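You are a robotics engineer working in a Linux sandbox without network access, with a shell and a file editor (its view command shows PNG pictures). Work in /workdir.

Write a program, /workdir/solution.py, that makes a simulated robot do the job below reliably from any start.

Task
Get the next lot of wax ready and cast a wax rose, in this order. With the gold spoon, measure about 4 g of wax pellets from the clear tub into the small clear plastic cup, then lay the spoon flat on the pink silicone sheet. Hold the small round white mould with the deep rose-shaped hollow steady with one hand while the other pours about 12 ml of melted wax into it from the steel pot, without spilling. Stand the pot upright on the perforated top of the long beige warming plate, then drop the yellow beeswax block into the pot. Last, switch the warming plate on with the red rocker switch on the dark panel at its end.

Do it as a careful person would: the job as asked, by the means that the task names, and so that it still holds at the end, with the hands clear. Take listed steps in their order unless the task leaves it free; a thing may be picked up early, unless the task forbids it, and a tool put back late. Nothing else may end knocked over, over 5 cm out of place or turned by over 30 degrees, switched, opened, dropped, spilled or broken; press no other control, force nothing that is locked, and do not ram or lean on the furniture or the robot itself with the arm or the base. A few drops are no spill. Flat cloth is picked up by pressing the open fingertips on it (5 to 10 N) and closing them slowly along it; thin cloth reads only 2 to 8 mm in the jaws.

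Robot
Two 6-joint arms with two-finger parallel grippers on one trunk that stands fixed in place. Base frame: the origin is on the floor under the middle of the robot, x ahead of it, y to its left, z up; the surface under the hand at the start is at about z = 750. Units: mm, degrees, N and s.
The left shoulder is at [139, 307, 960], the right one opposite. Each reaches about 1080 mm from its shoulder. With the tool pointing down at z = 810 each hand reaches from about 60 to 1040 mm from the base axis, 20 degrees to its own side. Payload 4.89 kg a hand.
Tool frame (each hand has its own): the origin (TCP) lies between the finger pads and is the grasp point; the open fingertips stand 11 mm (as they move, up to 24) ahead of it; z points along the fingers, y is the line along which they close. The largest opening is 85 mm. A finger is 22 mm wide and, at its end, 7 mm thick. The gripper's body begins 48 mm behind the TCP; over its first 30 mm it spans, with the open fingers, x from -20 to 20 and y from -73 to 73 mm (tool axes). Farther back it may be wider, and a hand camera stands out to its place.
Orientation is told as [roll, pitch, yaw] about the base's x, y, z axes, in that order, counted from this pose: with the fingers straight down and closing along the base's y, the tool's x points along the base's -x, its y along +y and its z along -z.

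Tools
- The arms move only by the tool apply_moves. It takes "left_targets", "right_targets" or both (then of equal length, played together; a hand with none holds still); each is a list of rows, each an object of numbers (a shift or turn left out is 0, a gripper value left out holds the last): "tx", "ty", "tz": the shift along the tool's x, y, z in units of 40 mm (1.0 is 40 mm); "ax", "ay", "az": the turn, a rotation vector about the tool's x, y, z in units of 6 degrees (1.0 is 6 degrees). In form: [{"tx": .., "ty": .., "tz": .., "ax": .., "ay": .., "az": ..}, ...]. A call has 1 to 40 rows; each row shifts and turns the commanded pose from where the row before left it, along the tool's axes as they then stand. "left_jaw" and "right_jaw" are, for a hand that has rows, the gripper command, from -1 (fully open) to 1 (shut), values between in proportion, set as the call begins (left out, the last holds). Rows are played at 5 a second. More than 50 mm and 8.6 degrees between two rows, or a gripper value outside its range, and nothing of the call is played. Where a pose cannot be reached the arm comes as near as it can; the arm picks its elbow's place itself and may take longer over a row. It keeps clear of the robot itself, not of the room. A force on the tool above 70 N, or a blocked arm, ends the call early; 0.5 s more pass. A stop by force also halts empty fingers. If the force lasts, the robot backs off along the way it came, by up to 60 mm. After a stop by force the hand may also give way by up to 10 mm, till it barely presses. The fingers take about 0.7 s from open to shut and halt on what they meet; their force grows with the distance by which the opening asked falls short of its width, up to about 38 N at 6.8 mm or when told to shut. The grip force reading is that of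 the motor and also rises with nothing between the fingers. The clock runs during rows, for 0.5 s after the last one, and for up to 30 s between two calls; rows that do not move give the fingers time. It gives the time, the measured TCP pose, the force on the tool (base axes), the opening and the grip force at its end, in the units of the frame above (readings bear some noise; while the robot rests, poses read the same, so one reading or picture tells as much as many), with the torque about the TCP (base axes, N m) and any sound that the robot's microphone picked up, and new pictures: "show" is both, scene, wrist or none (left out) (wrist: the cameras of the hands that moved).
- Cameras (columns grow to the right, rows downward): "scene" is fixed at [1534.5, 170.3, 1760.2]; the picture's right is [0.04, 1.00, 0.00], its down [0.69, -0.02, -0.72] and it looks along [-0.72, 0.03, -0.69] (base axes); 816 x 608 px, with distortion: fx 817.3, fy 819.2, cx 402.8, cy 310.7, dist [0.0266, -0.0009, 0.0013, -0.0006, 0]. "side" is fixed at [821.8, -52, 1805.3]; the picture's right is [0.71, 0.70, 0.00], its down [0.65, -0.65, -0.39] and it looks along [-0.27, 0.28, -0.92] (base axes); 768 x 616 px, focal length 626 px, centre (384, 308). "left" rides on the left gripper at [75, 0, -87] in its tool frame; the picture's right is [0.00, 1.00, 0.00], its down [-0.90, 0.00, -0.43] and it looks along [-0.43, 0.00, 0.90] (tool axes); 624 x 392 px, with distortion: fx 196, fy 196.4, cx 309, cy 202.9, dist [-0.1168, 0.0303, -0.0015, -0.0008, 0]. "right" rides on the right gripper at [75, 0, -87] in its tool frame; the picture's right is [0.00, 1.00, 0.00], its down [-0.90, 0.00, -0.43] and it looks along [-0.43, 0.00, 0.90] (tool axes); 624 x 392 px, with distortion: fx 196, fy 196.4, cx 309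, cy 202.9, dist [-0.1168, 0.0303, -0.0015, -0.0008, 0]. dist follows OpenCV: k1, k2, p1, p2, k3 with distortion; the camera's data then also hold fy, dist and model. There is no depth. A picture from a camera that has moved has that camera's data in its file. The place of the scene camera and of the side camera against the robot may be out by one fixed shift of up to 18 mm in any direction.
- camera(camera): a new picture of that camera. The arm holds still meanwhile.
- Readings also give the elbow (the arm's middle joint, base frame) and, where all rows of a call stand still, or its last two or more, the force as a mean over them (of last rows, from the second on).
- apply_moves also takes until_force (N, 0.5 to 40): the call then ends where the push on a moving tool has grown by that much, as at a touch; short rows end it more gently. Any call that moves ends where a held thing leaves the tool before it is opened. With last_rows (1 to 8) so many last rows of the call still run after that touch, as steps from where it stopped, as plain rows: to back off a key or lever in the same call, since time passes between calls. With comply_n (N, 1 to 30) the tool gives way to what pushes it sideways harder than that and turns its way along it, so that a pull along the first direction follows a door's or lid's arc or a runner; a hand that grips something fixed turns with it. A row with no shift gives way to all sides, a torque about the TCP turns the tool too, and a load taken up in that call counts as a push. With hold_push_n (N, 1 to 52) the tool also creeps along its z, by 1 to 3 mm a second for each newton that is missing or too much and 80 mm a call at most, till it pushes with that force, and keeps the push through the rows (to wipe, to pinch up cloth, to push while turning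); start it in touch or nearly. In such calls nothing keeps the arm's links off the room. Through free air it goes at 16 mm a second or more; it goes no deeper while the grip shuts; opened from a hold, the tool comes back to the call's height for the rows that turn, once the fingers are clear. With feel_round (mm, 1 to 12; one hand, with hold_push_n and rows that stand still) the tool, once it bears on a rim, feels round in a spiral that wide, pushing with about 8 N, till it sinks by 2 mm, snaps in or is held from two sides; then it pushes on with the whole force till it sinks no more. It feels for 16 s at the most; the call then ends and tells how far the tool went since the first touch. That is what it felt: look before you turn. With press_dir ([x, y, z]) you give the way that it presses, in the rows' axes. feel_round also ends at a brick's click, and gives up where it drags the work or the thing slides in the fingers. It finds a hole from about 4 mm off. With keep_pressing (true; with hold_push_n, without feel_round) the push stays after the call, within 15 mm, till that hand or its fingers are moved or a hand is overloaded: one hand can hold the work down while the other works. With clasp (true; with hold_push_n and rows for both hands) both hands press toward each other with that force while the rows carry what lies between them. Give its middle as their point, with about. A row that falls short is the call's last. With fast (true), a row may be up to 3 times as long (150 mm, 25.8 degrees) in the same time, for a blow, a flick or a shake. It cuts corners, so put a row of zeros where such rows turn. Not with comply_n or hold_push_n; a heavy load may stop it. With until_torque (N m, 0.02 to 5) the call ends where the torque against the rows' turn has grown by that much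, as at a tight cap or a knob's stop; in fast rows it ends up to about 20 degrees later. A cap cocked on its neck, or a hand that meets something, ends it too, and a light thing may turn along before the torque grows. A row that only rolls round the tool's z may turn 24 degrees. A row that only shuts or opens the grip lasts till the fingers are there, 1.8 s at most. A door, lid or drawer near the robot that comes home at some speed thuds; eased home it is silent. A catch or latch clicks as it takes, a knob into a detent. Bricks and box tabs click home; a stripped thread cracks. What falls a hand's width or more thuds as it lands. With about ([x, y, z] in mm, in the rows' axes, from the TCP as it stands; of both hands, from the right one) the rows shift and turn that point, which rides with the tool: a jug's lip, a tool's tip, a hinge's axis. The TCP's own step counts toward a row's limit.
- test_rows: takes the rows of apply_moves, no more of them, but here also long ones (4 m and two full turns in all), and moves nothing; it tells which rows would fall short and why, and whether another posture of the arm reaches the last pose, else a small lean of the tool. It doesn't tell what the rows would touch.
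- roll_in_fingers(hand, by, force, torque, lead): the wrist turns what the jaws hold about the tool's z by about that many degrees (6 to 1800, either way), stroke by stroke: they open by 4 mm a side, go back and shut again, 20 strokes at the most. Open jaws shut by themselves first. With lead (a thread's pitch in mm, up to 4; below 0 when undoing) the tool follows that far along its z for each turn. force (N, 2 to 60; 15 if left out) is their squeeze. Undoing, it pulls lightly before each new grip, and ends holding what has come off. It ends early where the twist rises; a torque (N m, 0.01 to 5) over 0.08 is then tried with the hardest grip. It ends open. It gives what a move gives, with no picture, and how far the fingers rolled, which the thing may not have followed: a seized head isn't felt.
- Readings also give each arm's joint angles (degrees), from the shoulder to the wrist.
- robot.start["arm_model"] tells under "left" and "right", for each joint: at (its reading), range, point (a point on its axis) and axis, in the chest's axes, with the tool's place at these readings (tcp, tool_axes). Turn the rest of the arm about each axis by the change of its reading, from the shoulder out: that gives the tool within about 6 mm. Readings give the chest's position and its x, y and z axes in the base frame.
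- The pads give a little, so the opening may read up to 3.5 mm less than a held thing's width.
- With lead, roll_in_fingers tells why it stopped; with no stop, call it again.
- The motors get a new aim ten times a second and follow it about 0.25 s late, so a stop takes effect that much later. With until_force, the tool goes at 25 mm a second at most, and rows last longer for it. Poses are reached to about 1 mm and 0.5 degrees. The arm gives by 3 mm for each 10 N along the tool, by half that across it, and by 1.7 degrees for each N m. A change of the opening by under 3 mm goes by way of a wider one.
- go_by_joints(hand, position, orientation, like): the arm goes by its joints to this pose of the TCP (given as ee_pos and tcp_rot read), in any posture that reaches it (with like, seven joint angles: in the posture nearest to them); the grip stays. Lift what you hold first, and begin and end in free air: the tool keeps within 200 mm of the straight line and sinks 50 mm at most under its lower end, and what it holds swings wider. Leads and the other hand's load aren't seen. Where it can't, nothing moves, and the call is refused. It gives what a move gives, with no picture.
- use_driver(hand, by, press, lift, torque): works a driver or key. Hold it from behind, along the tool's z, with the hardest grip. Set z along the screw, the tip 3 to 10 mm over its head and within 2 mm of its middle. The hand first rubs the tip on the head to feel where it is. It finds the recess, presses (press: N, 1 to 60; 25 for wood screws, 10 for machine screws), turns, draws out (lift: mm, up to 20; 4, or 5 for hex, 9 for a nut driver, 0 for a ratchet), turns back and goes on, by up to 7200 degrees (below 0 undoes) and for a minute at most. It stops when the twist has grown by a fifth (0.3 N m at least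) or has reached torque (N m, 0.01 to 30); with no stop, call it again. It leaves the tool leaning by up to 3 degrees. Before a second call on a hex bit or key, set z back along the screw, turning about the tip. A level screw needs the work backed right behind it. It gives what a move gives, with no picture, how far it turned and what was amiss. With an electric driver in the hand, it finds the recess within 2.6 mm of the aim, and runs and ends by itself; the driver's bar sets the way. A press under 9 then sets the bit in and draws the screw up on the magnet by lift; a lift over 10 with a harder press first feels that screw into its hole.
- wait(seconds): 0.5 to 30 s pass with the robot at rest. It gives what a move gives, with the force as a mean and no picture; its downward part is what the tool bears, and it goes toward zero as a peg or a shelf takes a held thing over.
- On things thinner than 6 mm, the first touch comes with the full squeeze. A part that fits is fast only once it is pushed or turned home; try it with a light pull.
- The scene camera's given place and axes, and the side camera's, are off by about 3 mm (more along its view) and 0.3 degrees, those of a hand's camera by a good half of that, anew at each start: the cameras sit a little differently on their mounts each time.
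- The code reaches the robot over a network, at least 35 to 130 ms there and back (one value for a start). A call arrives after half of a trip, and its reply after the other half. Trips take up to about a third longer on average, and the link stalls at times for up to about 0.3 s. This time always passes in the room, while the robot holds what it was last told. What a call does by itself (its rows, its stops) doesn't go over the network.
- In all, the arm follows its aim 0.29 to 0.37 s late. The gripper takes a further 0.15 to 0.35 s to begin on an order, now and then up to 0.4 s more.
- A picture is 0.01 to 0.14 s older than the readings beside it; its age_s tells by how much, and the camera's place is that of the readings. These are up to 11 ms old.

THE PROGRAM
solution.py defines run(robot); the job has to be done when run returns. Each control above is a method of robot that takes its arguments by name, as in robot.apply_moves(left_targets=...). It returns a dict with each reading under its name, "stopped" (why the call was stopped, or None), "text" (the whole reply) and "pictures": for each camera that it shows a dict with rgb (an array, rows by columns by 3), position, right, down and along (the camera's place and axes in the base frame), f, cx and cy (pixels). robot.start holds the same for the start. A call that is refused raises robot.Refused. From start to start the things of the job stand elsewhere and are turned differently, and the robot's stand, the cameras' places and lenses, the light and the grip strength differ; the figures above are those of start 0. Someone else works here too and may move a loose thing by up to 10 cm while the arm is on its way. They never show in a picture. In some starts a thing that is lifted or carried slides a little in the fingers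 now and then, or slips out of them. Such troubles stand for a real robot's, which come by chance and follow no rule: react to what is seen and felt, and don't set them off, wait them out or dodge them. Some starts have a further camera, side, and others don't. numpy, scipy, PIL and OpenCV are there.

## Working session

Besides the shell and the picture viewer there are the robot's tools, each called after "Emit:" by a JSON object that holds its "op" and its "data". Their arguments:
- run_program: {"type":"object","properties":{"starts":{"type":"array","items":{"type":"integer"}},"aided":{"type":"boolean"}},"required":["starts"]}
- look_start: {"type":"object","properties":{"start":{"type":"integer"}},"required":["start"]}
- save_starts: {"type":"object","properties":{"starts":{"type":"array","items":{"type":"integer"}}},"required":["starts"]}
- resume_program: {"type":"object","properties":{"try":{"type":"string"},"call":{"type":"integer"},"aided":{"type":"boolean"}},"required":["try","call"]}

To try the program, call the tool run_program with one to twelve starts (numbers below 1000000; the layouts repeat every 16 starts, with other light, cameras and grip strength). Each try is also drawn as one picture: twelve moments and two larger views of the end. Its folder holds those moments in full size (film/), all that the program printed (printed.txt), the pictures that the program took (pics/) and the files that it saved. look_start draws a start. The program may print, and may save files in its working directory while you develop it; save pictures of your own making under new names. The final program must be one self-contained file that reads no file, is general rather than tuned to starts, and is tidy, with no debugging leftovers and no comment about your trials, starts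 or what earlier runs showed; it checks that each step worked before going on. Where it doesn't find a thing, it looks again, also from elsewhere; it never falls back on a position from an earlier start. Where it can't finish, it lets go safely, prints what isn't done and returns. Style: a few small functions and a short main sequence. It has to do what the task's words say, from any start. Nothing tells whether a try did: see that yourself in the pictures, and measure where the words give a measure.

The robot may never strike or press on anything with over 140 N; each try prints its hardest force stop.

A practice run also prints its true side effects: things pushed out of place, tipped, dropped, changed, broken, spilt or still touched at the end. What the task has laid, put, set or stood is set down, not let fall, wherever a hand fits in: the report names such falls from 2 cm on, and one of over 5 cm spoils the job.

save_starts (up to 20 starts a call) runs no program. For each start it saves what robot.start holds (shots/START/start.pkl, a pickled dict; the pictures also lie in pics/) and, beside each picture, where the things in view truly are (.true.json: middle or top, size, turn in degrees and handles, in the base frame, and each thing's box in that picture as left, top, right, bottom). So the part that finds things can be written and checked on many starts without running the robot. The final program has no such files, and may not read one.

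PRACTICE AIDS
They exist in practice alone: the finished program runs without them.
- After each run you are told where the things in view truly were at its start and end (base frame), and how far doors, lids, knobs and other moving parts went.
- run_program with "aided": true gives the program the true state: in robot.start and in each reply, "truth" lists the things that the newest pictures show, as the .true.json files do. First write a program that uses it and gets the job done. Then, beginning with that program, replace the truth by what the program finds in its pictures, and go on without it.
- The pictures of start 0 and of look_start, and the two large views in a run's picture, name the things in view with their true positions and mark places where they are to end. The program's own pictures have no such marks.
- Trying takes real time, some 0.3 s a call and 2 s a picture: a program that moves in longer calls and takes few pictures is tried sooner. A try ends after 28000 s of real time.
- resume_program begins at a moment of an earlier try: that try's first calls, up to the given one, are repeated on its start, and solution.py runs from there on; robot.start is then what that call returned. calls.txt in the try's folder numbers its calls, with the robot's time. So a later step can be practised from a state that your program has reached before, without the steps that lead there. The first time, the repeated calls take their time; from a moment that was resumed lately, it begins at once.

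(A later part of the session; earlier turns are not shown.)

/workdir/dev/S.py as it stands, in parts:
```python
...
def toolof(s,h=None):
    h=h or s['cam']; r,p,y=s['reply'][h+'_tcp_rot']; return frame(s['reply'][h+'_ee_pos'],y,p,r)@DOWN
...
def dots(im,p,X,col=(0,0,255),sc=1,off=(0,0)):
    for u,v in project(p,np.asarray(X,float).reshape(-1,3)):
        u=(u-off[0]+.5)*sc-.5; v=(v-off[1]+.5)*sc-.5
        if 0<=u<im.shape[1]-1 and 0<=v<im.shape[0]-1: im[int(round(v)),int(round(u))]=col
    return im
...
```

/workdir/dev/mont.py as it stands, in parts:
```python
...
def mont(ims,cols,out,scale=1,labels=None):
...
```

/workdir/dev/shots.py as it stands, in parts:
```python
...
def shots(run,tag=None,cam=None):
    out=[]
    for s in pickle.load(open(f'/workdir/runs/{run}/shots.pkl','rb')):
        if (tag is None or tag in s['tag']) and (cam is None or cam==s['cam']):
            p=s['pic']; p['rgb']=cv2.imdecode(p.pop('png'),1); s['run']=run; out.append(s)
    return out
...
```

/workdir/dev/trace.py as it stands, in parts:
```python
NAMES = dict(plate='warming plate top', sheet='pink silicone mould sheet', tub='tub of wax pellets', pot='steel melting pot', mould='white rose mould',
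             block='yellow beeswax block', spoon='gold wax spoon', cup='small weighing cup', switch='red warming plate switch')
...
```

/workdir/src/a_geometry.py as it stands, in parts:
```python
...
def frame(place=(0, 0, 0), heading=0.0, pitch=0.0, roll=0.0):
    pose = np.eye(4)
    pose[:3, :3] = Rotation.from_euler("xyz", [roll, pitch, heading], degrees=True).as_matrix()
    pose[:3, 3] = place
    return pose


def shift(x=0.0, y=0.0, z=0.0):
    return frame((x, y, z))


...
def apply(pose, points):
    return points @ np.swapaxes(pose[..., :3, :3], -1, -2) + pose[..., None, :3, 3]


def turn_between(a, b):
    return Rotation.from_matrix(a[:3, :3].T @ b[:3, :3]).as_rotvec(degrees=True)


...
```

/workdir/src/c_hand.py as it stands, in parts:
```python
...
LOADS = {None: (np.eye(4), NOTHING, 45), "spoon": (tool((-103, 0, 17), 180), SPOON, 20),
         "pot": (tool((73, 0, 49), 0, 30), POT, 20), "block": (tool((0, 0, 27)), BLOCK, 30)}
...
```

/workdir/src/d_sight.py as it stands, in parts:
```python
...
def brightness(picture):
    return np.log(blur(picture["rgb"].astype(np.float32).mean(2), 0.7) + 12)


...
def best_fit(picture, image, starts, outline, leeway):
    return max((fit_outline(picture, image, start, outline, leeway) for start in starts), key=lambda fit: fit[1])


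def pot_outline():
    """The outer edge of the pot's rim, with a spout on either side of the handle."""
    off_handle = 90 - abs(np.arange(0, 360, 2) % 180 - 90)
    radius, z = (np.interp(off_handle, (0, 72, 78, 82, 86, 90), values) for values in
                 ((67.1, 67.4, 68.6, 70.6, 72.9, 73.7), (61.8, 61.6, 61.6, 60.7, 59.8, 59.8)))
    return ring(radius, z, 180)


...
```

```bash
cd /workdir; for r in 32 42 43; do echo "== $r"; grep -n "" runs/013_start$r/log.txt | grep -E "cast_rose|pot_sag|wax_cast|pour_once|FAILED" | grep -vE "/look " | cut -c1-175 | head -42; done
```

```text
== 32
171:120 327.5 attempt/works/cast_rose/take_pot/pick_up/park/travel l 24 [480.6, 419.0, 1079.3] [0.1, 0.0, 0.1] F [0.4, -0.4, 0.3] w 19.9 0.0 
172:121 331.9 attempt/works/cast_rose/take_pot/pick_up/approach/travel r 18 [499.7, -150.2, 863.3] [-0.2, 29.8, -91.0] F [0.0, -1.0, 0.0] w 52.3 0.1 
175:123 336.7 attempt/works/cast_rose/take_pot/pick_up r 4 [499.9, -136.5, 820.5] [0.0, 29.9, -89.9] F [-0.1, -0.5, 0.2] w 52.3 0.0 
176:124 338.4 attempt/works/cast_rose/take_pot/pick_up r 3 [499.5, -122.4, 799.0] [0.0, 29.9, -89.9] F [-0.1, -0.2, 0.1] w 52.3 0.0 
177:125 340.9 attempt/works/cast_rose/take_pot/pick_up r 6 [499.5, -122.6, 799.0] [0.0, 29.9, -89.9] F [0.3, 0.0, 0.9] w 36.5 41.7 
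178:126 342.6 attempt/works/cast_rose/take_pot/pick_up r 5 [500.1, -122.8, 845.1] [0.0, 29.7, -89.9] F [-0.3, -0.8, -2.7] w 36.5 41.8 
180:>> pot_sag -2.31 [0.2, -3.37, -0.12]
181:128 345.2 attempt/works/cast_rose/take_pot r 2 [500.7, -126.6, 843.4] [0.1, 33.3, -89.9] F [0.6, -0.7, -2.4] w 36.5 41.8 
182:129 347.6 attempt/works/cast_rose/hold_mould/travel r 6 [523.8, -172.3, 843.1] [0.0, 33.3, -69.6] F [0.2, -0.1, -2.7] w 36.5 42.2 
183:130 353.5 attempt/works/cast_rose/hold_mould/travel l 21 [636.3, 1.5, 848.6] [0.3, 62.0, 80.2] F [0.6, -0.3, 0.3] w 84.7 0.1 
186:132 356.0 attempt/works/cast_rose/hold_mould l 4 [633.1, -10.2, 803.5] [0.1, 62.0, 80.0] F [1.0, -0.6, 0.9] w 84.7 0.0 
187:133 359.0 attempt/works/cast_rose/hold_mould l 6 [624.6, -58.2, 773.2] [0.1, 62.0, 80.0] F [1.1, 0.0, 1.1] w 84.7 0.1 
188:134 361.5 attempt/works/cast_rose/hold_mould l 7 [624.6, -58.2, 773.3] [0.0, 62.0, 80.0] F [-0.9, -0.3, 0.9] w 64.7 18.0 
190:>> wax_cast 0.0 [624.28, -65.28]
191:136 363.5 attempt/works/cast_rose/pour_once r 1 [524.3, -178.6, 842.8] [-0.2, 33.4, -69.8] F [0.1, -0.4, -1.8] w 36.5 41.4 
193:>> pot_sag -2.31 [0.2, -3.37, -0.12]
194:138 369.0 attempt/works/cast_rose/pour_once r 16 [595.1, -152.7, 846.3] [-47.4, 24.4, -93.9] F [0.0, 0.6, -2.2] w 36.5 42.0 
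196:>> pot_sag -2.31 [0.2, -3.37, -0.12]
197:140 371.2 attempt/works/cast_rose/pour_once r 1 [596.2, -152.2, 845.7] [-47.4, 24.4, -93.8] F [-0.7, 0.2, -2.3] w 36.5 41.7 
198:141 378.3 attempt/works/cast_rose/pour_once r 32 [599.4, -152.3, 848.5] [-55.0, 20.3, -95.8] F [-4.3, -5.1, -0.7] w 30.0 41.5 
199:142 380.4 attempt/works/cast_rose/pour_once r 7 [593.2, -154.1, 846.0] [-48.7, 23.1, -93.1] F [-8.6, -7.9, 1.4] w 30.0 41.8 
200:143 384.1 attempt/works/cast_rose/pour_once r 15 [524.8, -177.4, 843.9] [0.3, 34.2, -70.0] F [1.1, -0.4, 3.6] w 5.1 38.5 
201:>> FAILED the pot slipped out of the right hand
206:148 398.8 attempt/works/cast_rose/take_pot/pick_up/park/travel l 21 [481.4, 420.1, 1079.4] [0.4, 0.0, -0.1] F [0.1, -1.1, -0.6] w 85.2 0.0 
207:149 401.5 attempt/works/cast_rose/take_pot/pick_up/approach/travel r 7 [535.2, -208.9, 859.4] [0.1, 30.3, -70.1] F [-0.1, -0.3, 0.3] w 51.8 0.1 
210:151 408.6 attempt/works/cast_rose/take_pot/pick_up/approach/travel r 14 [414.4, -221.0, 859.3] [0.0, 30.3, -148.2] F [0.5, 0.7, 0.2] w 51.8 0.1 
213:153 413.2 attempt/works/cast_rose/take_pot/pick_up r 4 [438.0, -209.5, 819.9] [0.0, 30.2, -147.7] F [0.2, -0.4, -0.6] w 51.8 0.0 
214:154 414.9 attempt/works/cast_rose/take_pot/pick_up r 3 [448.2, -201.8, 797.9] [0.0, 30.2, -147.7] F [0.1, 0.0, -0.4] w 51.8 0.0 
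215:155 417.4 attempt/works/cast_rose/take_pot/pick_up r 6 [448.2, -201.9, 797.9] [0.0, 30.2, -147.7] F [-0.2, 1.1, 0.3] w 36.3 40.6 
216:156 419.1 attempt/works/cast_rose/take_pot/pick_up r 5 [447.8, -201.4, 844.2] [0.0, 30.0, -147.7] F [-0.5, -0.6, -1.4] w 36.3 41.2 
218:>> pot_sag -3.61 [0.09, -2.02, -0.05]
219:158 421.5 attempt/works/cast_rose/take_pot r 1 [447.6, -201.3, 841.3] [-0.1, 32.0, -147.8] F [0.0, 0.7, -0.7] w 36.3 41.1 
220:159 428.6 attempt/works/cast_rose/hold_mould/travel r 29 [569.4, -206.1, 840.3] [-0.1, 31.7, -50.0] F [-0.3, 0.1, -1.3] w 36.3 40.5 
221:160 433.8 attempt/works/cast_rose/hold_mould/travel l 22 [628.9, -6.0, 852.2] [0.0, 62.0, 84.9] F [0.9, 0.6, -0.2] w 85.2 0.1 
224:162 436.3 attempt/works/cast_rose/hold_mould l 4 [628.3, -11.3, 804.8] [-0.2, 62.1, 84.8] F [0.2, -0.6, -0.1] w 85.2 0.0 
225:163 439.3 attempt/works/cast_rose/hold_mould l 6 [624.9, -57.3, 774.8] [-0.2, 62.0, 84.9] F [0.2, -0.4, -0.2] w 85.2 0.0 
226:164 442.0 attempt/works/cast_rose/hold_mould l 7 [624.8, -57.2, 774.9] [-0.2, 62.1, 84.8] F [-0.5, -0.5, 1.0] w 65.7 19.5 
228:>> wax_cast 0.0 [625.02, -65.13]
229:166 444.0 attempt/works/cast_rose/pour_once r 1 [570.7, -205.6, 839.9] [-0.1, 31.7, -50.0] F [0.1, 0.9, -1.2] w 36.3 40.1 
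231:>> pot_sag -3.61 [0.09, -2.02, -0.05]
232:168 449.3 attempt/works/cast_rose/pour_once r 16 [626.6, -155.8, 844.0] [-46.8, 23.2, -72.5] F [0.4, -0.4, -1.8] w 36.3 41.3 
234:>> pot_sag -3.61 [0.09, -2.02, -0.05]
== 42
20:>> FAILED the spoon slipped out of the left hand
133:96 227.1 attempt/works/cast_rose/take_pot/pick_up/park/travel l 15 [476.9, 420.8, 1078.4] [0.2, -0.1, -0.5] F [0.4, 0.0, 0.0] w 20.6 0.1 
134:97 232.6 attempt/works/cast_rose/take_pot/pick_up/approach/travel r 24 [509.4, 100.6, 860.6] [0.1, 30.2, 93.9] F [0.3, -0.4, 0.6] w 52.5 0.1 
137:99 237.2 attempt/works/cast_rose/take_pot/pick_up r 4 [515.8, 65.0, 821.5] [0.1, 30.1, 93.4] F [0.8, 0.9, 1.1] w 51.8 0.0 
138:100 238.9 attempt/works/cast_rose/take_pot/pick_up r 3 [517.2, 51.2, 800.0] [0.1, 30.1, 93.4] F [-0.8, 0.9, 1.4] w 51.8 0.1 
139:101 241.3 attempt/works/cast_rose/take_pot/pick_up r 6 [517.3, 51.5, 800.4] [-0.1, 30.1, 93.1] F [0.3, -0.1, 2.9] w 36.8 35.2 
140:102 243.0 attempt/works/cast_rose/take_pot/pick_up r 5 [516.4, 52.2, 844.2] [-0.1, 29.8, 93.2] F [-1.0, 0.6, -2.1] w 36.8 34.9 
142:>> pot_sag -0.0 [0.0, 0.0, 0.0]
143:104 245.4 attempt/works/cast_rose/take_pot r 1 [516.3, 52.2, 844.1] [-0.1, 29.8, 93.2] F [-0.2, 0.5, -3.0] w 36.8 34.6 
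144:105 254.9 attempt/works/cast_rose/hold_mould/travel r 40 [417.7, -404.0, 872.0] [-0.2, 29.9, -30.7] F [-0.4, 0.1, -2.3] w 36.3 33.9 
145:106 257.1 attempt/works/cast_rose/hold_mould/travel r 8 [373.5, -475.6, 842.6] [0.3, 29.9, -49.8] F [0.0, -0.3, -2.0] w 36.8 30.7 
146:107 264.2 attempt/works/cast_rose/hold_mould/travel l 26 [462.7, -282.3, 844.5] [0.6, 61.6, 55.2] F [0.2, 0.1, -0.1] w 84.7 0.1 
149:109 266.6 attempt/works/cast_rose/hold_mould l 4 [460.3, -292.5, 800.6] [0.4, 61.6, 55.1] F [-0.4, -0.2, -0.9] w 84.7 0.0 
150:110 269.5 attempt/works/cast_rose/hold_mould l 6 [433.7, -332.1, 772.9] [0.4, 61.6, 55.1] F [0.1, 0.6, 0.7] w 84.7 0.1 
151:111 272.1 attempt/works/cast_rose/hold_mould l 7 [433.8, -332.1, 773.3] [-0.7, 61.9, 54.2] F [0.7, -1.1, 1.9] w 64.9 16.2 
153:>> wax_cast 0.0 [429.88, -334.97]
154:113 274.0 attempt/works/cast_rose/pour_once r 1 [373.6, -476.1, 843.1] [0.4, 30.0, -50.1] F [0.1, -0.2, -1.9] w 36.4 19.8 
156:>> pot_sag -0.0 [0.0, 0.0, 0.0]
157:115 279.2 attempt/works/cast_rose/pour_once r 16 [433.7, -426.4, 846.8] [-46.2, 21.8, -71.3] F [0.3, 0.3, -2.1] w 36.4 19.2 
159:>> pot_sag -0.0 [0.0, 0.0, 0.0]
160:117 281.5 attempt/works/cast_rose/pour_once r 1 [434.3, -426.2, 847.7] [-46.1, 21.8, -71.3] F [0.1, -0.3, -1.1] w 36.4 19.2 
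161:118 288.7 attempt/works/cast_rose/pour_once r 32 [438.7, -422.9, 851.5] [-53.1, 19.2, -73.8] F [-0.5, 0.6, -2.1] w 36.4 19.7 
162:119 290.8 attempt/works/cast_rose/pour_once r 7 [434.8, -425.6, 847.9] [-46.4, 21.8, -71.4] F [0.1, 0.3, -2.1] w 36.4 19.3 
163:120 294.6 attempt/works/cast_rose/pour_once r 15 [375.2, -476.5, 843.7] [-0.1, 29.9, -50.1] F [-0.6, 0.1, -2.4] w 36.4 19.2 
164:>> pour_once 40 1 49.0
166:>> wax_cast 0.0 [429.75, -334.84]
167:122 296.5 attempt/works/cast_rose/pour_once r 1 [375.2, -476.4, 843.4] [0.1, 30.1, -50.0] F [-0.3, 0.1, -1.7] w 36.4 19.4 
169:>> pot_sag -0.0 [0.0, 0.0, 0.0]
170:124 301.9 attempt/works/cast_rose/pour_once r 16 [435.3, -425.3, 847.7] [-46.2, 22.0, -71.3] F [0.9, -0.2, -2.3] w 36.4 18.9 
172:>> pot_sag -0.0 [0.0, 0.0, 0.0]
173:126 304.3 attempt/works/cast_rose/pour_once r 1 [435.3, -426.4, 847.9] [-46.1, 22.1, -71.3] F [0.8, -0.4, -1.6] w 36.4 19.8 
174:127 312.2 attempt/works/cast_rose/pour_once r 36 [439.3, -422.7, 852.5] [-55.2, 18.3, -74.4] F [-0.1, 0.1, -2.3] w 36.4 19.7 
175:128 314.4 attempt/works/cast_rose/pour_once r 8 [434.8, -426.2, 847.9] [-46.2, 21.6, -71.3] F [-0.8, -0.9, -1.5] w 36.4 19.7 
176:129 318.1 attempt/works/cast_rose/pour_once r 15 [375.6, -476.5, 842.4] [0.3, 30.0, -49.7] F [-0.1, 0.0, -2.3] w 36.4 19.0 
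177:>> pour_once 40 1 51.2
179:>> wax_cast 0.0 [429.77, -334.92]
180:131 320.0 attempt/works/cast_rose/pour_once r 1 [375.7, -476.7, 842.5] [0.2, 29.9, -49.8] F [0.3, -0.7, -2.5] w 36.4 18.9 
182:>> pot_sag -0.0 [0.0, 0.0, 0.0]
183:133 325.3 attempt/works/cast_rose/pour_once r 16 [435.1, -425.9, 848.3] [-46.0, 21.7, -71.0] F [-0.3, 0.0, -2.2] w 36.4 19.1 
185:>> pot_sag -0.0 [0.0, 0.0, 0.0]
186:135 327.5 attempt/works/cast_rose/pour_once r 1 [435.1, -426.1, 848.2] [-45.9, 21.7, -71.0] F [-0.3, 0.2, -2.1] w 36.4 19.4 
187:136 336.2 attempt/works/cast_rose/pour_once r 40 [440.0, -422.3, 852.7] [-57.3, 17.7, -74.9] F [-0.3, -0.5, -1.5] w 36.4 19.6 
== 43
122:87 225.8 attempt/works/cast_rose/take_pot/pick_up/park/travel l 24 [480.1, 420.5, 1077.9] [-0.1, -0.1, 0.0] F [0.4, 0.2, 0.5] w 21.0 0.0 
123:88 232.0 attempt/works/cast_rose/take_pot/pick_up/approach/travel r 27 [383.1, 11.7, 859.9] [-0.1, 30.1, 163.9] F [0.7, 0.3, 0.0] w 52.1 0.1 
126:90 236.9 attempt/works/cast_rose/take_pot/pick_up r 4 [408.5, 4.9, 820.9] [-0.1, 30.1, 163.0] F [0.2, -0.1, -0.6] w 52.1 0.0 
127:91 238.6 attempt/works/cast_rose/take_pot/pick_up r 3 [420.4, 0.5, 799.1] [-0.2, 30.1, 163.0] F [0.3, -1.2, -0.3] w 52.1 0.0 
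128:92 240.9 attempt/works/cast_rose/take_pot/pick_up r 6 [420.5, 0.7, 799.1] [-0.1, 30.1, 163.0] F [-1.0, -0.7, 0.1] w 36.7 33.5 
129:93 242.6 attempt/works/cast_rose/take_pot/pick_up r 5 [420.6, 1.3, 844.9] [-0.1, 29.8, 163.0] F [0.5, 0.6, -1.6] w 36.1 29.7 
131:>> pot_sag 1.36 [0.42, -7.75, 0.11]
132:95 245.4 attempt/works/cast_rose/take_pot r 3 [413.2, 2.9, 844.8] [-0.4, 37.6, 162.9] F [0.9, -0.5, -0.8] w 36.1 29.8 
133:96 256.7 attempt/works/cast_rose/hold_mould/travel r 40 [468.8, -261.5, 874.3] [-0.9, 37.7, -4.9] F [-0.3, 0.7, -2.3] w 36.1 29.6 
134:97 259.4 attempt/works/cast_rose/hold_mould/travel r 10 [431.2, -355.0, 844.1] [-0.5, 37.5, -39.9] F [-0.3, -0.4, -1.9] w 36.1 29.5 
135:98 265.5 attempt/works/cast_rose/hold_mould/travel l 22 [495.6, -155.9, 852.1] [-0.9, 61.8, 49.2] F [-0.2, 0.0, 0.4] w 85.4 0.1 
138:100 268.1 attempt/works/cast_rose/hold_mould l 4 [494.8, -166.0, 806.1] [-1.0, 61.9, 49.1] F [1.0, -1.0, -0.3] w 85.4 0.0 
139:101 271.1 attempt/works/cast_rose/hold_mould l 6 [463.6, -203.8, 775.7] [0.3, 62.2, 50.3] F [0.3, -0.5, 0.5] w 85.4 0.0 
140:102 273.8 attempt/works/cast_rose/hold_mould l 7 [463.6, -203.5, 776.0] [0.1, 62.2, 50.0] F [-0.4, -0.1, 1.7] w 65.6 19.9 
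142:>> wax_cast 0.0 [461.17, -209.55]
143:104 275.8 attempt/works/cast_rose/pour_once r 1 [435.4, -359.8, 843.6] [-0.4, 37.5, -39.9] F [-0.2, 0.5, -2.4] w 36.1 29.2 
145:>> pot_sag -0.59 [0.35, -7.37, 0.25]
146:106 281.3 attempt/works/cast_rose/pour_once r 16 [485.9, -301.5, 847.0] [-48.7, 26.8, -67.4] F [0.2, 0.1, -2.6] w 36.1 21.0 
148:>> pot_sag -0.59 [0.35, -7.37, 0.25]
149:108 283.9 attempt/works/cast_rose/pour_once r 1 [486.0, -301.8, 847.1] [-48.7, 26.8, -67.4] F [0.3, -0.5, -2.6] w 35.9 15.6 
150:109 291.0 attempt/works/cast_rose/pour_once r 32 [486.5, -298.7, 850.3] [-55.6, 23.2, -69.8] F [0.2, -0.2, -2.5] w 35.1 14.9 
151:110 293.1 attempt/works/cast_rose/pour_once r 7 [484.9, -301.5, 846.6] [-48.8, 26.3, -67.3] F [0.0, 0.5, -1.0] w 35.1 15.3 
152:111 296.8 attempt/works/cast_rose/pour_once r 15 [434.9, -360.8, 842.8] [-0.5, 37.2, -40.3] F [0.5, 0.4, -2.6] w 35.1 15.1 
153:>> pour_once 50 1 49.0
155:>> wax_cast 0.0 [461.17, -209.49]
156:113 298.8 attempt/works/cast_rose/pour_once r 1 [435.0, -360.8, 842.8] [-0.5, 37.2, -40.3] F [-0.9, -0.1, -2.3] w 35.1 14.9 
158:>> pot_sag -0.59 [0.35, -7.37, 0.25]
159:115 304.2 attempt/works/cast_rose/pour_once r 16 [484.8, -302.1, 846.8] [-49.2, 26.7, -67.5] F [-0.2, -0.9, 1.4] w 35.5 15.3 
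161:>> pot_sag -0.59 [0.35, -7.37, 0.25]
162:117 306.4 attempt/works/cast_rose/pour_once r 1 [484.8, -302.1, 846.7] [-49.1, 26.8, -67.4] F [0.3, 1.0, 0.2] w 35.1 15.0 
163:118 314.4 attempt/works/cast_rose/pour_once r 36 [488.7, -296.5, 851.3] [-57.8, 22.3, -71.2] F [-0.1, 0.0, 0.7] w 35.1 13.4 
164:119 316.7 attempt/works/cast_rose/pour_once r 8 [484.4, -301.8, 847.1] [-49.1, 26.3, -67.5] F [-0.6, 0.0, -1.8] w 35.1 13.2 
165:120 320.4 attempt/works/cast_rose/pour_once r 15 [435.1, -361.2, 841.4] [-0.3, 37.1, -40.5] F [0.5, -1.3, -2.2] w 35.1 13.8 
166:>> pour_once 50 1 51.2
168:>> wax_cast 0.0 [461.18, -209.35]
169:122 322.4 attempt/works/cast_rose/pour_once r 1 [434.9, -361.1, 841.4] [-0.4, 37.2, -40.4] F [0.6, -1.1, -2.4] w 35.1 13.1 
171:>> pot_sag -0.59 [0.35, -7.37, 0.25]
172:124 327.8 attempt/works/cast_rose/pour_once r 16 [483.8, -301.2, 846.6] [-48.7, 26.7, -67.3] F [0.2, 0.1, -3.0] w 35.1 13.3 
174:>> pot_sag -0.59 [0.35, -7.37, 0.25]
175:126 330.2 attempt/works/cast_rose/pour_once r 1 [483.7, -301.3, 846.5] [-48.6, 26.6, -67.3] F [-0.6, -0.7, -0.4] w 35.1 13.3 
176:127 338.9 attempt/works/cast_rose/pour_once r 40 [489.7, -296.0, 852.6] [-60.0, 21.1, -72.1] F [0.9, -0.8, 0.6] w 35.1 13.0 
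177:128 341.4 attempt/works/cast_rose/pour_once r 9 [484.9, -302.2, 847.4] [-48.8, 26.2, -67.2] F [-0.4, 0.9, -1.7] w 35.1 12.4 
```

```bash
cd /workdir && for r in 33 34 35 37 38 39 40 41 42 43 12 32; do echo "== $r: wax $(grep -E '^>> (wax_cast|pour_once)' runs/013_start$r/log.txt | awk '{if($2=="wax_cast") printf "%s ", $3; else printf "(%s) ", $5}' | cut -c1-150) | sag $(grep '^>> pot_sag' runs/013_start$r/log.txt | awk '{printf "%.0f ", $3}' | cut -c1-60) | g $(grep '^>> tip_into' runs/013_start$r/log.txt | awk '{printf "%s ", $4}') | F $(grep 'pick_up r 6' runs/013_start$r/log.txt | head -1| grep -o ' w .*')"; done
```

```text
== 33: wax 0.0 (49.0) 0.0 (51.2) 2.57 (53.3) 11.33  | sag -0 -0 -0 0 -0 0 0 -0 0  | g 1.27 2.6 3.66  | F  w 36.5 42.2 
== 34: wax 0.0 (49.0) 0.0 (51.2) 0.0 (53.4) 9.73 (53.91) 14.2  | sag 0 -2 -2 -2 -2 -2 -2 -2 -2 -2 -2  | g 1.38 2.59 3.53 3.87  | F  w 37.0 31.7 
== 35: wax 0.0 (49.0) 0.0 (51.2) 0.0 (53.4) 12.28  | sag 11 11 11 11 11 11 11 11 11  | g 1.11 2.23 3.19 3.78  | F  w 36.4 26.9 
== 37: wax 0.0 (49.0) 0.0 (51.2) 13.24  | sag -2 -1 -1 -1 -1 -1  | g 0.79 2.02 2.98 3.65 4.5  | F  w 36.8 29.4 
== 38: wax 0.0 (49.0) 0.0 (51.2) 0.0 (53.4) 13.24  | sag 3 3 3 2 2 2 2 2 1  | g 1.28 1.99 2.66 2.74 3.31 3.67  | F  w 36.5 32.1 
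== 39: wax 0.0 (49.0) 0.0 (51.2) 3.88 (53.0) 10.69 (53.5) 13.24  | sag 0 -2 -2 -2 -2 -2 -2 -2 -2 -2 -2  | g 1.34 2.56 3.52 3.82  | F  w 36.8 26.6 
== 40: wax 0.0 (49.0) 0.0 (51.2) 5.88 (52.56) 9.73 (53.07) 11.33  | sag 6 6 6 6 6 5 5 5 5 5 5  | g 1.31 2.31 3.29 3.92  | F  w 37.0 38.2 
== 41: wax 0.0 (49.0) 0.0 (51.2) 0.0 (53.4) 13.88  | sag 3 3 3 3 3 3 3 3 3  | g 1.19 2.04 3.08 3.79  | F  w 36.3 32.0 
== 42: wax 0.0 (49.0) 0.0 (51.2) 0.0 (53.4) 0.0 (55.6) 5.43 5.43 (49.0) 5.21 (50.51) 5.65 (51.92) 5.21 (53.43) 5.43 (54.89) 5.43 (56.35) 5.21 5.43 (49.0) 5.43 (5 | sag -0 -0 -0 -0 -0 -0 -0 -0 -0 -0 0 -0 -0 0 0 -0 -0 0 0 0 -0 -0  | g 1.29 2.57 3.24 3.96  | F  w 36.8 35.2 
== 43: wax 0.0 (49.0) 0.0 (51.2) 0.0 (53.4) 0.0 (55.6) 0.0 0.0 (49.0) 0.0 (51.2) 0.0 (53.4) 0.0 (55.6) 0.0 0.0 (49.0) 0.0 (51.2) 0.0 (53.4) 0.0  | sag 1 -1 -1 -1 -1 -1 -1 -1 -1 -1 -1 -1 -1 -1 -1 -1 -1 -1 -1 -1 - | g 1.3 2.51 3.46 3.85  | F  w 36.7 33.5 
== 12: wax 0.0 (49.0) 0.0 (51.2) 0.0 (53.4) 9.09 (54.05) 14.52  | sag -6 -6 -6 -6 -6 -6 -6 -6 -6 -6 -6  | g 1.21 2.39 3.28 4.16  | F  w 36.4 23.1 
== 32: wax 0.0 0.0 (49.0) 0.0 (51.2) 0.0 (53.4) 0.0 (55.6) 0.0 0.0 (49.0) 0.0 (51.2) 0.0 (53.4) 0.0 (55.6) 0.0 0.0 (49.0) 0.0 (51.2) 0.0 (53.4) 0.0 (55.6) 0.0 0. | sag -2 -2 -2 -4 -4 -4 -4 -4 -4 -5 -5 -5 -5 -5 -5 -5 -5 -5 -5 -5  | g 1.26 1.92 2.72 3.26 3.65 3.86  | F  w 36.5 41.7 
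```

```bash
cd /workdir && cat > /tmp/t4.py <<'EOF'
import sys; sys.path.insert(0,'/workdir')
from dev.D import *
ims=[];L=[]
for r,ks in(('013_start42',(0,1,2,8)),('013_start43',(0,2,3,4)),('013_start35',(0,))):
  S=[s for s in shots(r,cam='right') if s['held']=='pot']
  for k,s in enumerate(S[:9]):
    p=s['pic']; nominal=toolof(s)@inv(LOADS['pot'][0])@shift(68,0,60)
    starts=[nominal @ frame((-.4*sag, 0, -sag), pitch=-droop) @ shift(-68, 0, -60) for sag in (-8, 0, 10, 20, 30,40) for droop in (-8, -2, 4, 10, 16)]
    F,sh=best_fit(p,brightness(p),starts,pot_outline(),[3,2,3,1,3,1]); t=s['truth'].get(NAMES['pot'],{})
    B=toolof(s)@inv(s['grip'])
    print(r[4:],k,s['t'],'%.2f'%sh,(inv(nominal)@F@shift(68,0,60))[:3,3].round(),turn_between(nominal,F).round(),'true tilt',t.get('tilt'),'believed %.0f'%np.degrees(np.arccos(B[2,2])),t.get('centre'),(B@[41,0,38,1])[:3].round(),s['reply']['right_grip_force'],s['reply']['right_gripper_width'])
    if k in ks: ims.append(dots(bgr(s).copy(),p,apply(F,pot_outline()))[:300,110:520]); L.append(f'{r[9:]} {k} {sh:.2f}')
mont(ims,3,'/tmp/a.png',1,L)
EOF
python /tmp/t4.py
```

```text
start42 0 243.8 0.95 [-2.  1.  1.] [ 0.  0. -0.] true tilt 0 believed 0 [518.0, 21.0, 831.0] [518.  20. 833.] 34.6 36.8
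start42 1 274.9 0.46 [-8.  5. 11.] [-1. -1. -0.] true tilt 4 believed 0 [351.0, -444.0, 844.0] [ 353. -451.  832.] 19.4 36.4
start42 2 280.1 0.35 [-8.  1. -0.] [-1.  7. -1.] true tilt 39 believed 42 [410.0, -394.0, 845.0] [ 408. -407.  839.] 19.1 36.4
start42 3 297.4 0.47 [-8.  6. 12.] [-1. -3.  0.] true tilt 4 believed 0 [352.0, -444.0, 844.0] [ 355. -452.  832.] 19.8 36.4
start42 4 302.7 0.38 [-8.  2.  0.] [-1.  7. -1.] true tilt 39 believed 42 [412.0, -393.0, 846.0] [ 409. -406.  839.] 19.4 36.4
start42 5 320.8 0.48 [-9.  6. 12.] [-1. -3. -0.] true tilt 4 believed 0 [353.0, -444.0, 843.0] [ 355. -452.  831.] 19.5 36.4
start42 6 326.1 0.31 [-8.  2.  3.] [-1.  4. -1.] true tilt 38 believed 42 [412.0, -394.0, 846.0] [ 409. -406.  840.] 19.5 36.4
start42 7 345.0 0.53 [-8.  5.  5.] [-0.  5. -1.] true tilt 4 believed 0 [353.0, -444.0, 844.0] [ 355. -453.  833.] 18.9 36.4
start42 8 350.3 0.39 [-8.  2.  2.] [-1.  5. -1.] true tilt 38 believed 42 [411.0, -394.0, 846.0] [ 409. -407.  840.] 19.5 36.4
start43 0 243.5 0.99 [-4. -1. -1.] [ 0. -8.  0.] true tilt 9 believed 0 [451.0, -8.0, 831.0] [451.  -8. 834.] 29.6 36.1
start43 1 276.7 0.84 [-6. -0.  1.] [ 0. -7.  0.] true tilt 0 believed 0 [409.0, -337.0, 835.0] [ 408. -338.  832.] 29.6 36.1
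start43 2 282.4 0.48 [-7.  6. -9.] [ 1.  7. -1.] true tilt 34 believed 42 [463.0, -269.0, 844.0] [ 454. -283.  840.] 15.8 35.9
start43 3 299.7 0.50 [-7.  8. -9.] [ 1.  6. -0.] true tilt 11 believed 0 [412.0, -328.0, 846.0] [ 407. -338.  834.] 15.2 35.1
start43 4 305.1 0.49 [ -7.   9. -12.] [ 2.  5. -0.] true tilt 32 believed 42 [462.0, -270.0, 841.0] [ 453. -283.  840.] 14.9 35.5
start43 5 323.3 0.52 [ -6.  11. -13.] [ 2.  7. -0.] true tilt 14 believed 0 [414.0, -327.0, 844.0] [ 407. -338.  832.] 13.2 35.1
start43 6 328.7 0.37 [-11.   2. -22.] [ -1. -12.  -0.] true tilt 30 believed 42 [462.0, -268.0, 840.0] [ 452. -283.  840.] 13.1 35.1
start43 7 348.1 0.48 [ -6.  12. -14.] [ 2.  8. -0.] true tilt 14 believed 0 [414.0, -326.0, 845.0] [ 407. -338.  833.] 12.3 35.1
start43 8 353.5 0.35 [-11.   1. -28.] [-0. -7. -0.] true tilt 30 believed 42 [462.0, -269.0, 840.0] [ 452. -284.  840.] 12.2 35.1
start35 0 267.7 0.92 [ -2.  -1. -11.] [ 0. -9.  0.] true tilt 10 believed 0 [551.0, -54.0, 818.0] [551. -53. 834.] 26.8 37.1
start35 1 296.9 0.89 [ -3.  -0. -11.] [ 0. -9.  0.] true tilt 1 believed 0 [417.0, -416.0, 832.0] [ 417. -418.  832.] 26.9 37.1
start35 2 302.4 0.86 [ -2.  -1. -12.] [ 0. -9. -0.] true tilt 42 believed 42 [453.0, -356.0, 839.0] [ 454. -357.  840.] 26.8 37.1
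start35 3 320.3 0.89 [ -3.  -1. -12.] [ 0. -9.  0.] true tilt 1 believed 0 [417.0, -416.0, 833.0] [ 417. -417.  833.] 26.5 37.1
start35 4 326.0 0.87 [ -3.  -2. -12.] [ 0. -9. -0.] true tilt 41 believed 42 [452.0, -355.0, 838.0] [ 453. -356.  839.] 26.5 37.1
start35 5 344.9 0.91 [ -3.  -1. -12.] [ 0. -9.  0.] true tilt 1 believed 0 [417.0, -417.0, 832.0] [ 417. -418.  833.] 26.6 37.1
start35 6 350.4 0.88 [ -3.  -1. -13.] [ 0. -9. -0.] true tilt 41 believed 42 [453.0, -355.0, 839.0] [ 453. -356.  840.] 27.0 37.1
start35 7 379.8 0.88 [ -3.  -0. -11.] [  0. -10.   0.] true tilt 2 believed 0 [417.0, -416.0, 833.0] [ 417. -417.  833.] 27.3 37.1
start35 8 395.6 0.86 [ -3.  -1. -11.] [  0. -14.   0.] true tilt 6 believed 0 [778.0, 258.0, 924.0] [777. 258. 927.] 27.0 37.1
```

View /tmp/a.png

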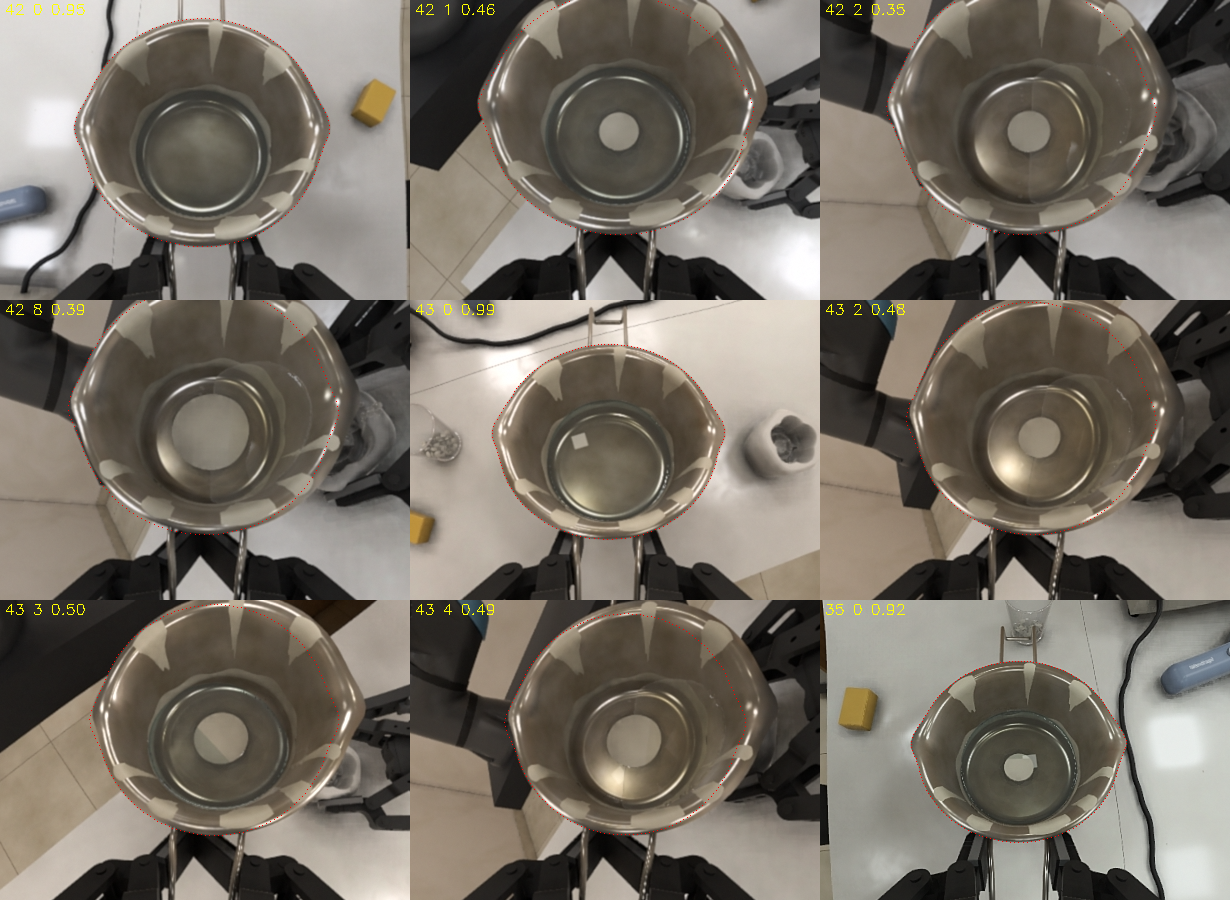

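```bash
cd /workdir && echo 37; grep -E "stand_pot|FAILED" runs/013_start37/log.txt | cut -c1-260 | sed 's#attempt/works/##' | head -8; grep -E " r [0-9]+ " runs/013_start37/log.txt | sed 's#attempt/works/##' | awk '{printf "%s:%s/%s ", $2, $(NF-1), $NF}' | cut -c1-900; echo; echo 42; sed -n '12,24p' runs/013_start42/log.txt | sed 's#attempt/works/##' | cut -c1-260; echo 32;  sed -n '198,204p' runs/013_start32/log.txt | sed 's#attempt/works/##' | cut -c1-260; ls runs/013_start37/film | head -20
```

```text
37
145 370.3 stand_pot/park/travel l 24 [479.2, 420.7, 1080.9] [0.1, 0.2, 0.0] F [-0.3, 0.2, -0.5] w 85.3 0.0 
146 371.2 stand_pot/take_pot/pot_sag/look r 1 [362.6, -402.1, 841.5] [6.8, 38.8, -25.0] F [-0.5, -1.1, -0.1] w 25.4 21.5 
147 372.6 stand_pot/take_pot r 1 [362.6, -402.1, 841.5] [6.8, 38.8, -25.0] F [-0.2, 0.4, -0.7] w 25.4 22.1 
148 382.5 stand_pot/travel r 40 [611.0, 39.5, 914.6] [6.1, 39.0, -72.3] F [0.4, -0.2, -1.6] w 4.8 15.1 
149 386.6 stand_pot/travel r 17 [775.0, 171.8, 934.2] [6.7, 38.9, -85.2] F [-0.2, -1.1, -0.3] w 4.8 15.4 
>> FAILED the pot slipped out of the right hand
>> FAILED the right hand has no room to work
>> FAILED the right hand has no room to work
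1.8:85.2/0.0 2.7:85.2/0.1 5.2:85.2/0.1 6.1:85.2/0.0 37.6:85.2/0.1 270.7:52.2/0.2 271.6:52.2/0.0 275.2:51.9/0.0 276.9:51.9/0.2 279.4:36.8/29.4 281.1:36.4/27.8 282.0:36.4/27.8 283.5:36.4/27.6 293.8:35.8/25.9 297.3:5/N'] 313.9:36.1/25.9 314.8:36.1/26.3 319.8:36.1/25.7 320.7:36.1/26.3 322.2:36.1/26.1 329.4:36.1/26.2 331.4:36.1/26.2 335.2:36.1/26.1 337.1:36.1/25.5 338.1:36.1/26.0 343.1:26.1/21.9 344.0:26.1/22.5 345.5:26.1/22.4 353.4:26.1/21.7 355.7:26.1/22.0 359.4:26.1/21.1 371.2:25.4/21.5 372.6:25.4/22.1 382.5:4.8/15.1 386.6:4.8/15.4 388.7:25.2/0.9 391.0:25.2/0.6 396.8:24.9/0.1 

42
12 43.4 measure_pellets/take_spoon/pick_up/approach/travel l 24 [453.5, 288.5, 874.1] [0.1, 0.0, 143.2] F [0.5, 0.0, 0.9] w 21.7 0.1 
13 44.3 measure_pellets/take_spoon/pick_up/approach/locate/search/look l 1 [453.5, 288.5, 874.0] [0.1, 0.0, 143.2] F [0.7, 0.0, 0.2] w 21.7 0.2 
>> find_close spoon [537.69, 226.02, 757.0] -36 moved 2.0 err [-0.85, -1.71]
14 46.6 measure_pellets/take_spoon/pick_up l 5 [453.7, 285.0, 798.1] [0.1, 0.0, 143.8] F [0.0, 0.1, -0.4] w 21.7 0.0 
15 47.6 measure_pellets/take_spoon/pick_up l 2 [454.6, 285.5, 780.4] [0.1, 0.0, 143.8] F [-0.1, -0.5, -0.1] w 21.7 0.0 
16 49.5 measure_pellets/take_spoon/pick_up l 8 [454.3, 286.4, 774.0] [0.1, 0.0, 143.8] F [-0.6, 0.0, 0.1] w 21.7 0.0 ["stopped in row 7 (left hand): the force on the tool changed by as much as was asked; the commanded pose now lies on the row's line, as far al
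17 51.7 measure_pellets/take_spoon/pick_up l 6 [454.3, 286.4, 774.2] [0.1, 0.0, 143.8] F [-0.8, 0.5, 1.1] w 4.4 31.1 
18 53.7 measure_pellets/take_spoon/pick_up l 8 [454.6, 286.5, 819.8] [0.2, 0.0, 143.8] F [0.3, 0.7, 0.4] w 0.0 26.5 ['stopped in row 7 (left hand): the held thing left the tool; the commanded pose is now the measured one']
>> FAILED the spoon slipped out of the left hand
19 55.9 withdraw l 5 [454.8, 286.4, 820.1] [0.1, 0.0, 143.8] F [-0.2, -0.1, 1.0] w 19.9 0.1 
20 58.2 withdraw l 8 [453.7, 287.5, 929.0] [0.1, 0.0, 143.8] F [0.3, -0.8, -0.4] w 19.9 0.0 
21 60.5 measure_pellets/take_spoon/pick_up/approach/travel l 5 [455.2, 285.2, 867.3] [-0.2, 0.2, 143.8] F [-0.1, -0.4, -0.2] w 22.0 0.0 
22 61.3 measure_pellets/take_spoon/pick_up/approach/locate/search/look l 1 [455.2, 285.2, 867.3] [-0.2, 0.2, 143.8] F [0.9, -0.3, 0.0] w 22.0 0.1 
32
141 378.3 cast_rose/pour_once r 32 [599.4, -152.3, 848.5] [-55.0, 20.3, -95.8] F [-4.3, -5.1, -0.7] w 30.0 41.5 
142 380.4 cast_rose/pour_once r 7 [593.2, -154.1, 846.0] [-48.7, 23.1, -93.1] F [-8.6, -7.9, 1.4] w 30.0 41.8 
143 384.1 cast_rose/pour_once r 15 [524.8, -177.4, 843.9] [0.3, 34.2, -70.0] F [1.1, -0.4, 3.6] w 5.1 38.5 
>> FAILED the pot slipped out of the right hand
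144 386.8 withdraw r 5 [524.8, -177.4, 843.9] [0.3, 34.1, -70.0] F [-0.3, 0.2, -0.1] w 25.1 0.6 
145 389.3 withdraw r 9 [536.9, -210.8, 939.7] [0.3, 33.4, -70.1] F [0.5, 0.4, 0.6] w 24.8 0.0 
146 391.6 withdraw l 5 [624.6, -58.2, 773.1] [0.0, 62.0, 80.0] F [-0.1, -0.8, -0.2] w 85.2 0.2 
00_0s.png
01_38s.png
02_59s.png
03_79s.png
04_100s.png
05_123s.png
06_158s.png
07_189s.png
08_227s.png
09_271s.png
10_353s.png
11_397s.png
```

View /workdir/runs/013_start37/film.png

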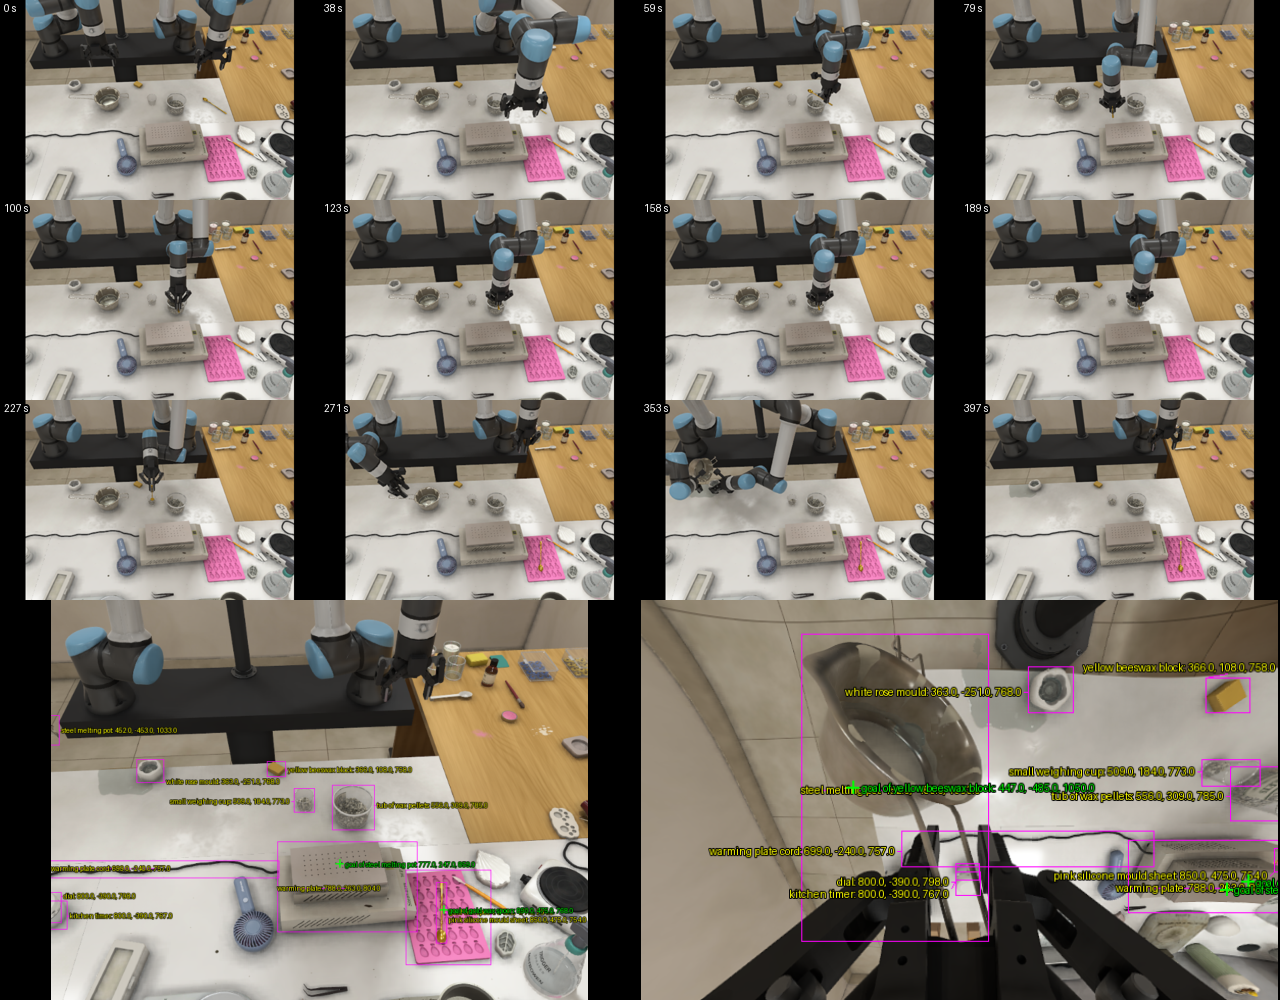

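```bash
cd /workdir && grep -E "^[0-9]+ 297.3" runs/013_start37/log.txt | cut -c1-400; for r in 33 34 35 37 38 39 40 41 42 43 12 32; do echo "== $r: $(grep '^>> spoonful' runs/013_start$r/log.txt | tr -d '[],' | awk '{s=sprintf("%.0f,%.0f,%.0f",$5,$6,$7); if(s!=o) printf "%s ", s; o=s}' | cut -c1-200)"; done; grep -h "heard" runs/013*/log.txt | grep -v click | cut -c1-200; grep -h "moved" runs/013*/log.txt | awk '{for(i=1;i<=NF;i++) if($i=="moved" && $(i+1)>14) print}' | head -20
```

```text
118 297.3 attempt/works/cast_rose/hold_mould/travel r 14 [359.2, -403.4, 841.3] [0.3, 32.8, -30.2] F [0.0, 0.0, -1.3] w 36.1 25.7 ['the right upper arm leant on something, up to 5 N']
== 33: 1,2,-2 1,2,-1 2,2,-3 1,2,-0 2,2,-3 2,2,-0 2,2,-3 1,1,-2 
== 34: 0,-2,-7 -0,-1,-6 0,-2,-2 -0,-1,-4 1,-2,-2 -0,-1,-4 0,-2,-2 -1,-1,-4 -1,-1,-2 -1,-1,-1 -1,-1,-2 -2,-1,-1 -0,-1,-1 -1,-2,-1 -0,-2,-3 
== 35: -1,0,-1 -1,1,-10 0,1,-11 0,2,-10 0,2,-12 1,2,-11 -0,2,-10 0,2,-16 -0,2,-16 1,2,-18 1,1,-18 1,1,-22 
== 37: -1,-1,-0 -1,-0,1 -1,1,0 -1,0,1 -2,0,-10 -1,-0,-11 -1,-0,-12 -2,0,-12 -2,0,-11 -2,0,-9 -2,-0,-11 -2,0,-15 -2,0,-14 -4,-0,-15 -4,0,-15 -4,0,-21 -3,0,-23 -6,-0,-25 
== 38: 0,1,-3 -0,1,-3 1,1,-8 1,1,-7 1,2,-11 1,1,-13 0,1,-12 0,1,-19 0,1,-18 -1,1,-16 0,1,-19 -1,1,-21 -2,1,-28 -1,2,-28 -2,1,-28 -3,1,-25 -2,1,-27 -2,1,-29 -2,1,-28 -2,1,-33 
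== 39: 0,-0,-2 1,-0,-2 0,-0,-8 -0,-0,-7 0,-0,-14 0,0,-13 -0,-0,-18 -0,-0,-17 -0,0,-16 -4,0,-23 -4,-0,-31 -4,-0,-36 -4,0,-37 -3,-0,-38 
== 40: -0,-0,1 0,0,0 1,0,-1 1,1,0 1,1,1 1,1,-0 1,0,-1 1,1,-0 1,1,-1 1,0,-0 1,1,0 1,0,-1 1,1,-1 0,-0,-1 
== 41: 1,0,-1 0,-0,-1 0,0,-2 0,0,-5 0,-0,-5 -0,-0,-5 -0,0,-8 -0,0,-9 0,0,-8 -0,0,-8 -0,0,-9 -1,2,-12 
== 42: -0,-2,-0 -1,-2,-0 0,-2,-7 0,-1,-7 0,-1,-11 -0,-1,-15 -0,-2,-16 -1,-1,-19 -3,-1,-25 -2,-1,-27 -3,-1,-26 
== 43: -1,3,-3 -1,3,-8 -1,1,-8 -1,1,-9 -1,1,-11 -2,1,-15 -2,1,-16 -3,1,-17 -2,1,-17 -3,1,-20 -2,3,-22 
== 12: 1,1,-2 1,0,-2 1,0,-1 0,1,0 1,1,-5 1,0,-10 1,0,-8 1,1,-9 1,1,-15 0,0,-20 -0,0,-18 -1,0,-23 -0,0,-25 0,0,-25 1,-1,-26 
== 32: 1,0,-6 1,1,-6 1,1,-4 1,1,-5 1,1,-6 2,1,-6 1,1,-6 1,1,-16 1,1,-13 1,1,-14 1,1,-13 1,1,-17 0,1,-15 1,1,-17 -1,1,-24 -0,1,-25 -2,2,-25 -2,1,-30 -2,1,-33 -2,1,-34 -2,2,-34 
>> find_close pot [507.5, -163.84, 750.0] -148 moved 54.0 err [-0.27, -0.57]
>> find_close spoon [412.06, 512.1, 757.0] -164 moved 219.0 err [2.73, 5.64]
>> find_close block [600.93, 219.59, 750.0] -265 moved 15.0 err [-1.07, 2.59]
>> find_close pot [394.46, -254.92, 750.0] -28 moved 27.0 err [-1.01, -2.53]
```

```bash
cd /workdir && cat > /tmp/t5.py <<'EOF'
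import sys; sys.path.insert(0,'/workdir')
from dev.D import *
ims=[];L=[]
S=[s for s in shots('013_start37',cam='right') if s['held']=='pot']
for s in S: t=s['truth'].get(NAMES['pot'],{}); print(s['t'],t.get('tilt'),s['reply']['right_gripper_width'],s['reply']['right_grip_force'])
for s in S[3:6]: ims.append(bgr(s)); L.append('37 %s'%s['t'])
s=[s for s in shots('013_start42',cam='right') if s['held']=='pot']
ims+= [bgr(s[1])]; L+=['42']
mont(ims,2,'/tmp/a.png',1,L)
EOF
python /tmp/t5.py
```

```text
282.0 3 36.4 27.8
314.8 9 36.1 26.3
320.7 42 36.1 26.3
338.1 1 36.1 26.0
344.0 76 26.1 22.5
371.2 34 25.4 21.5
```

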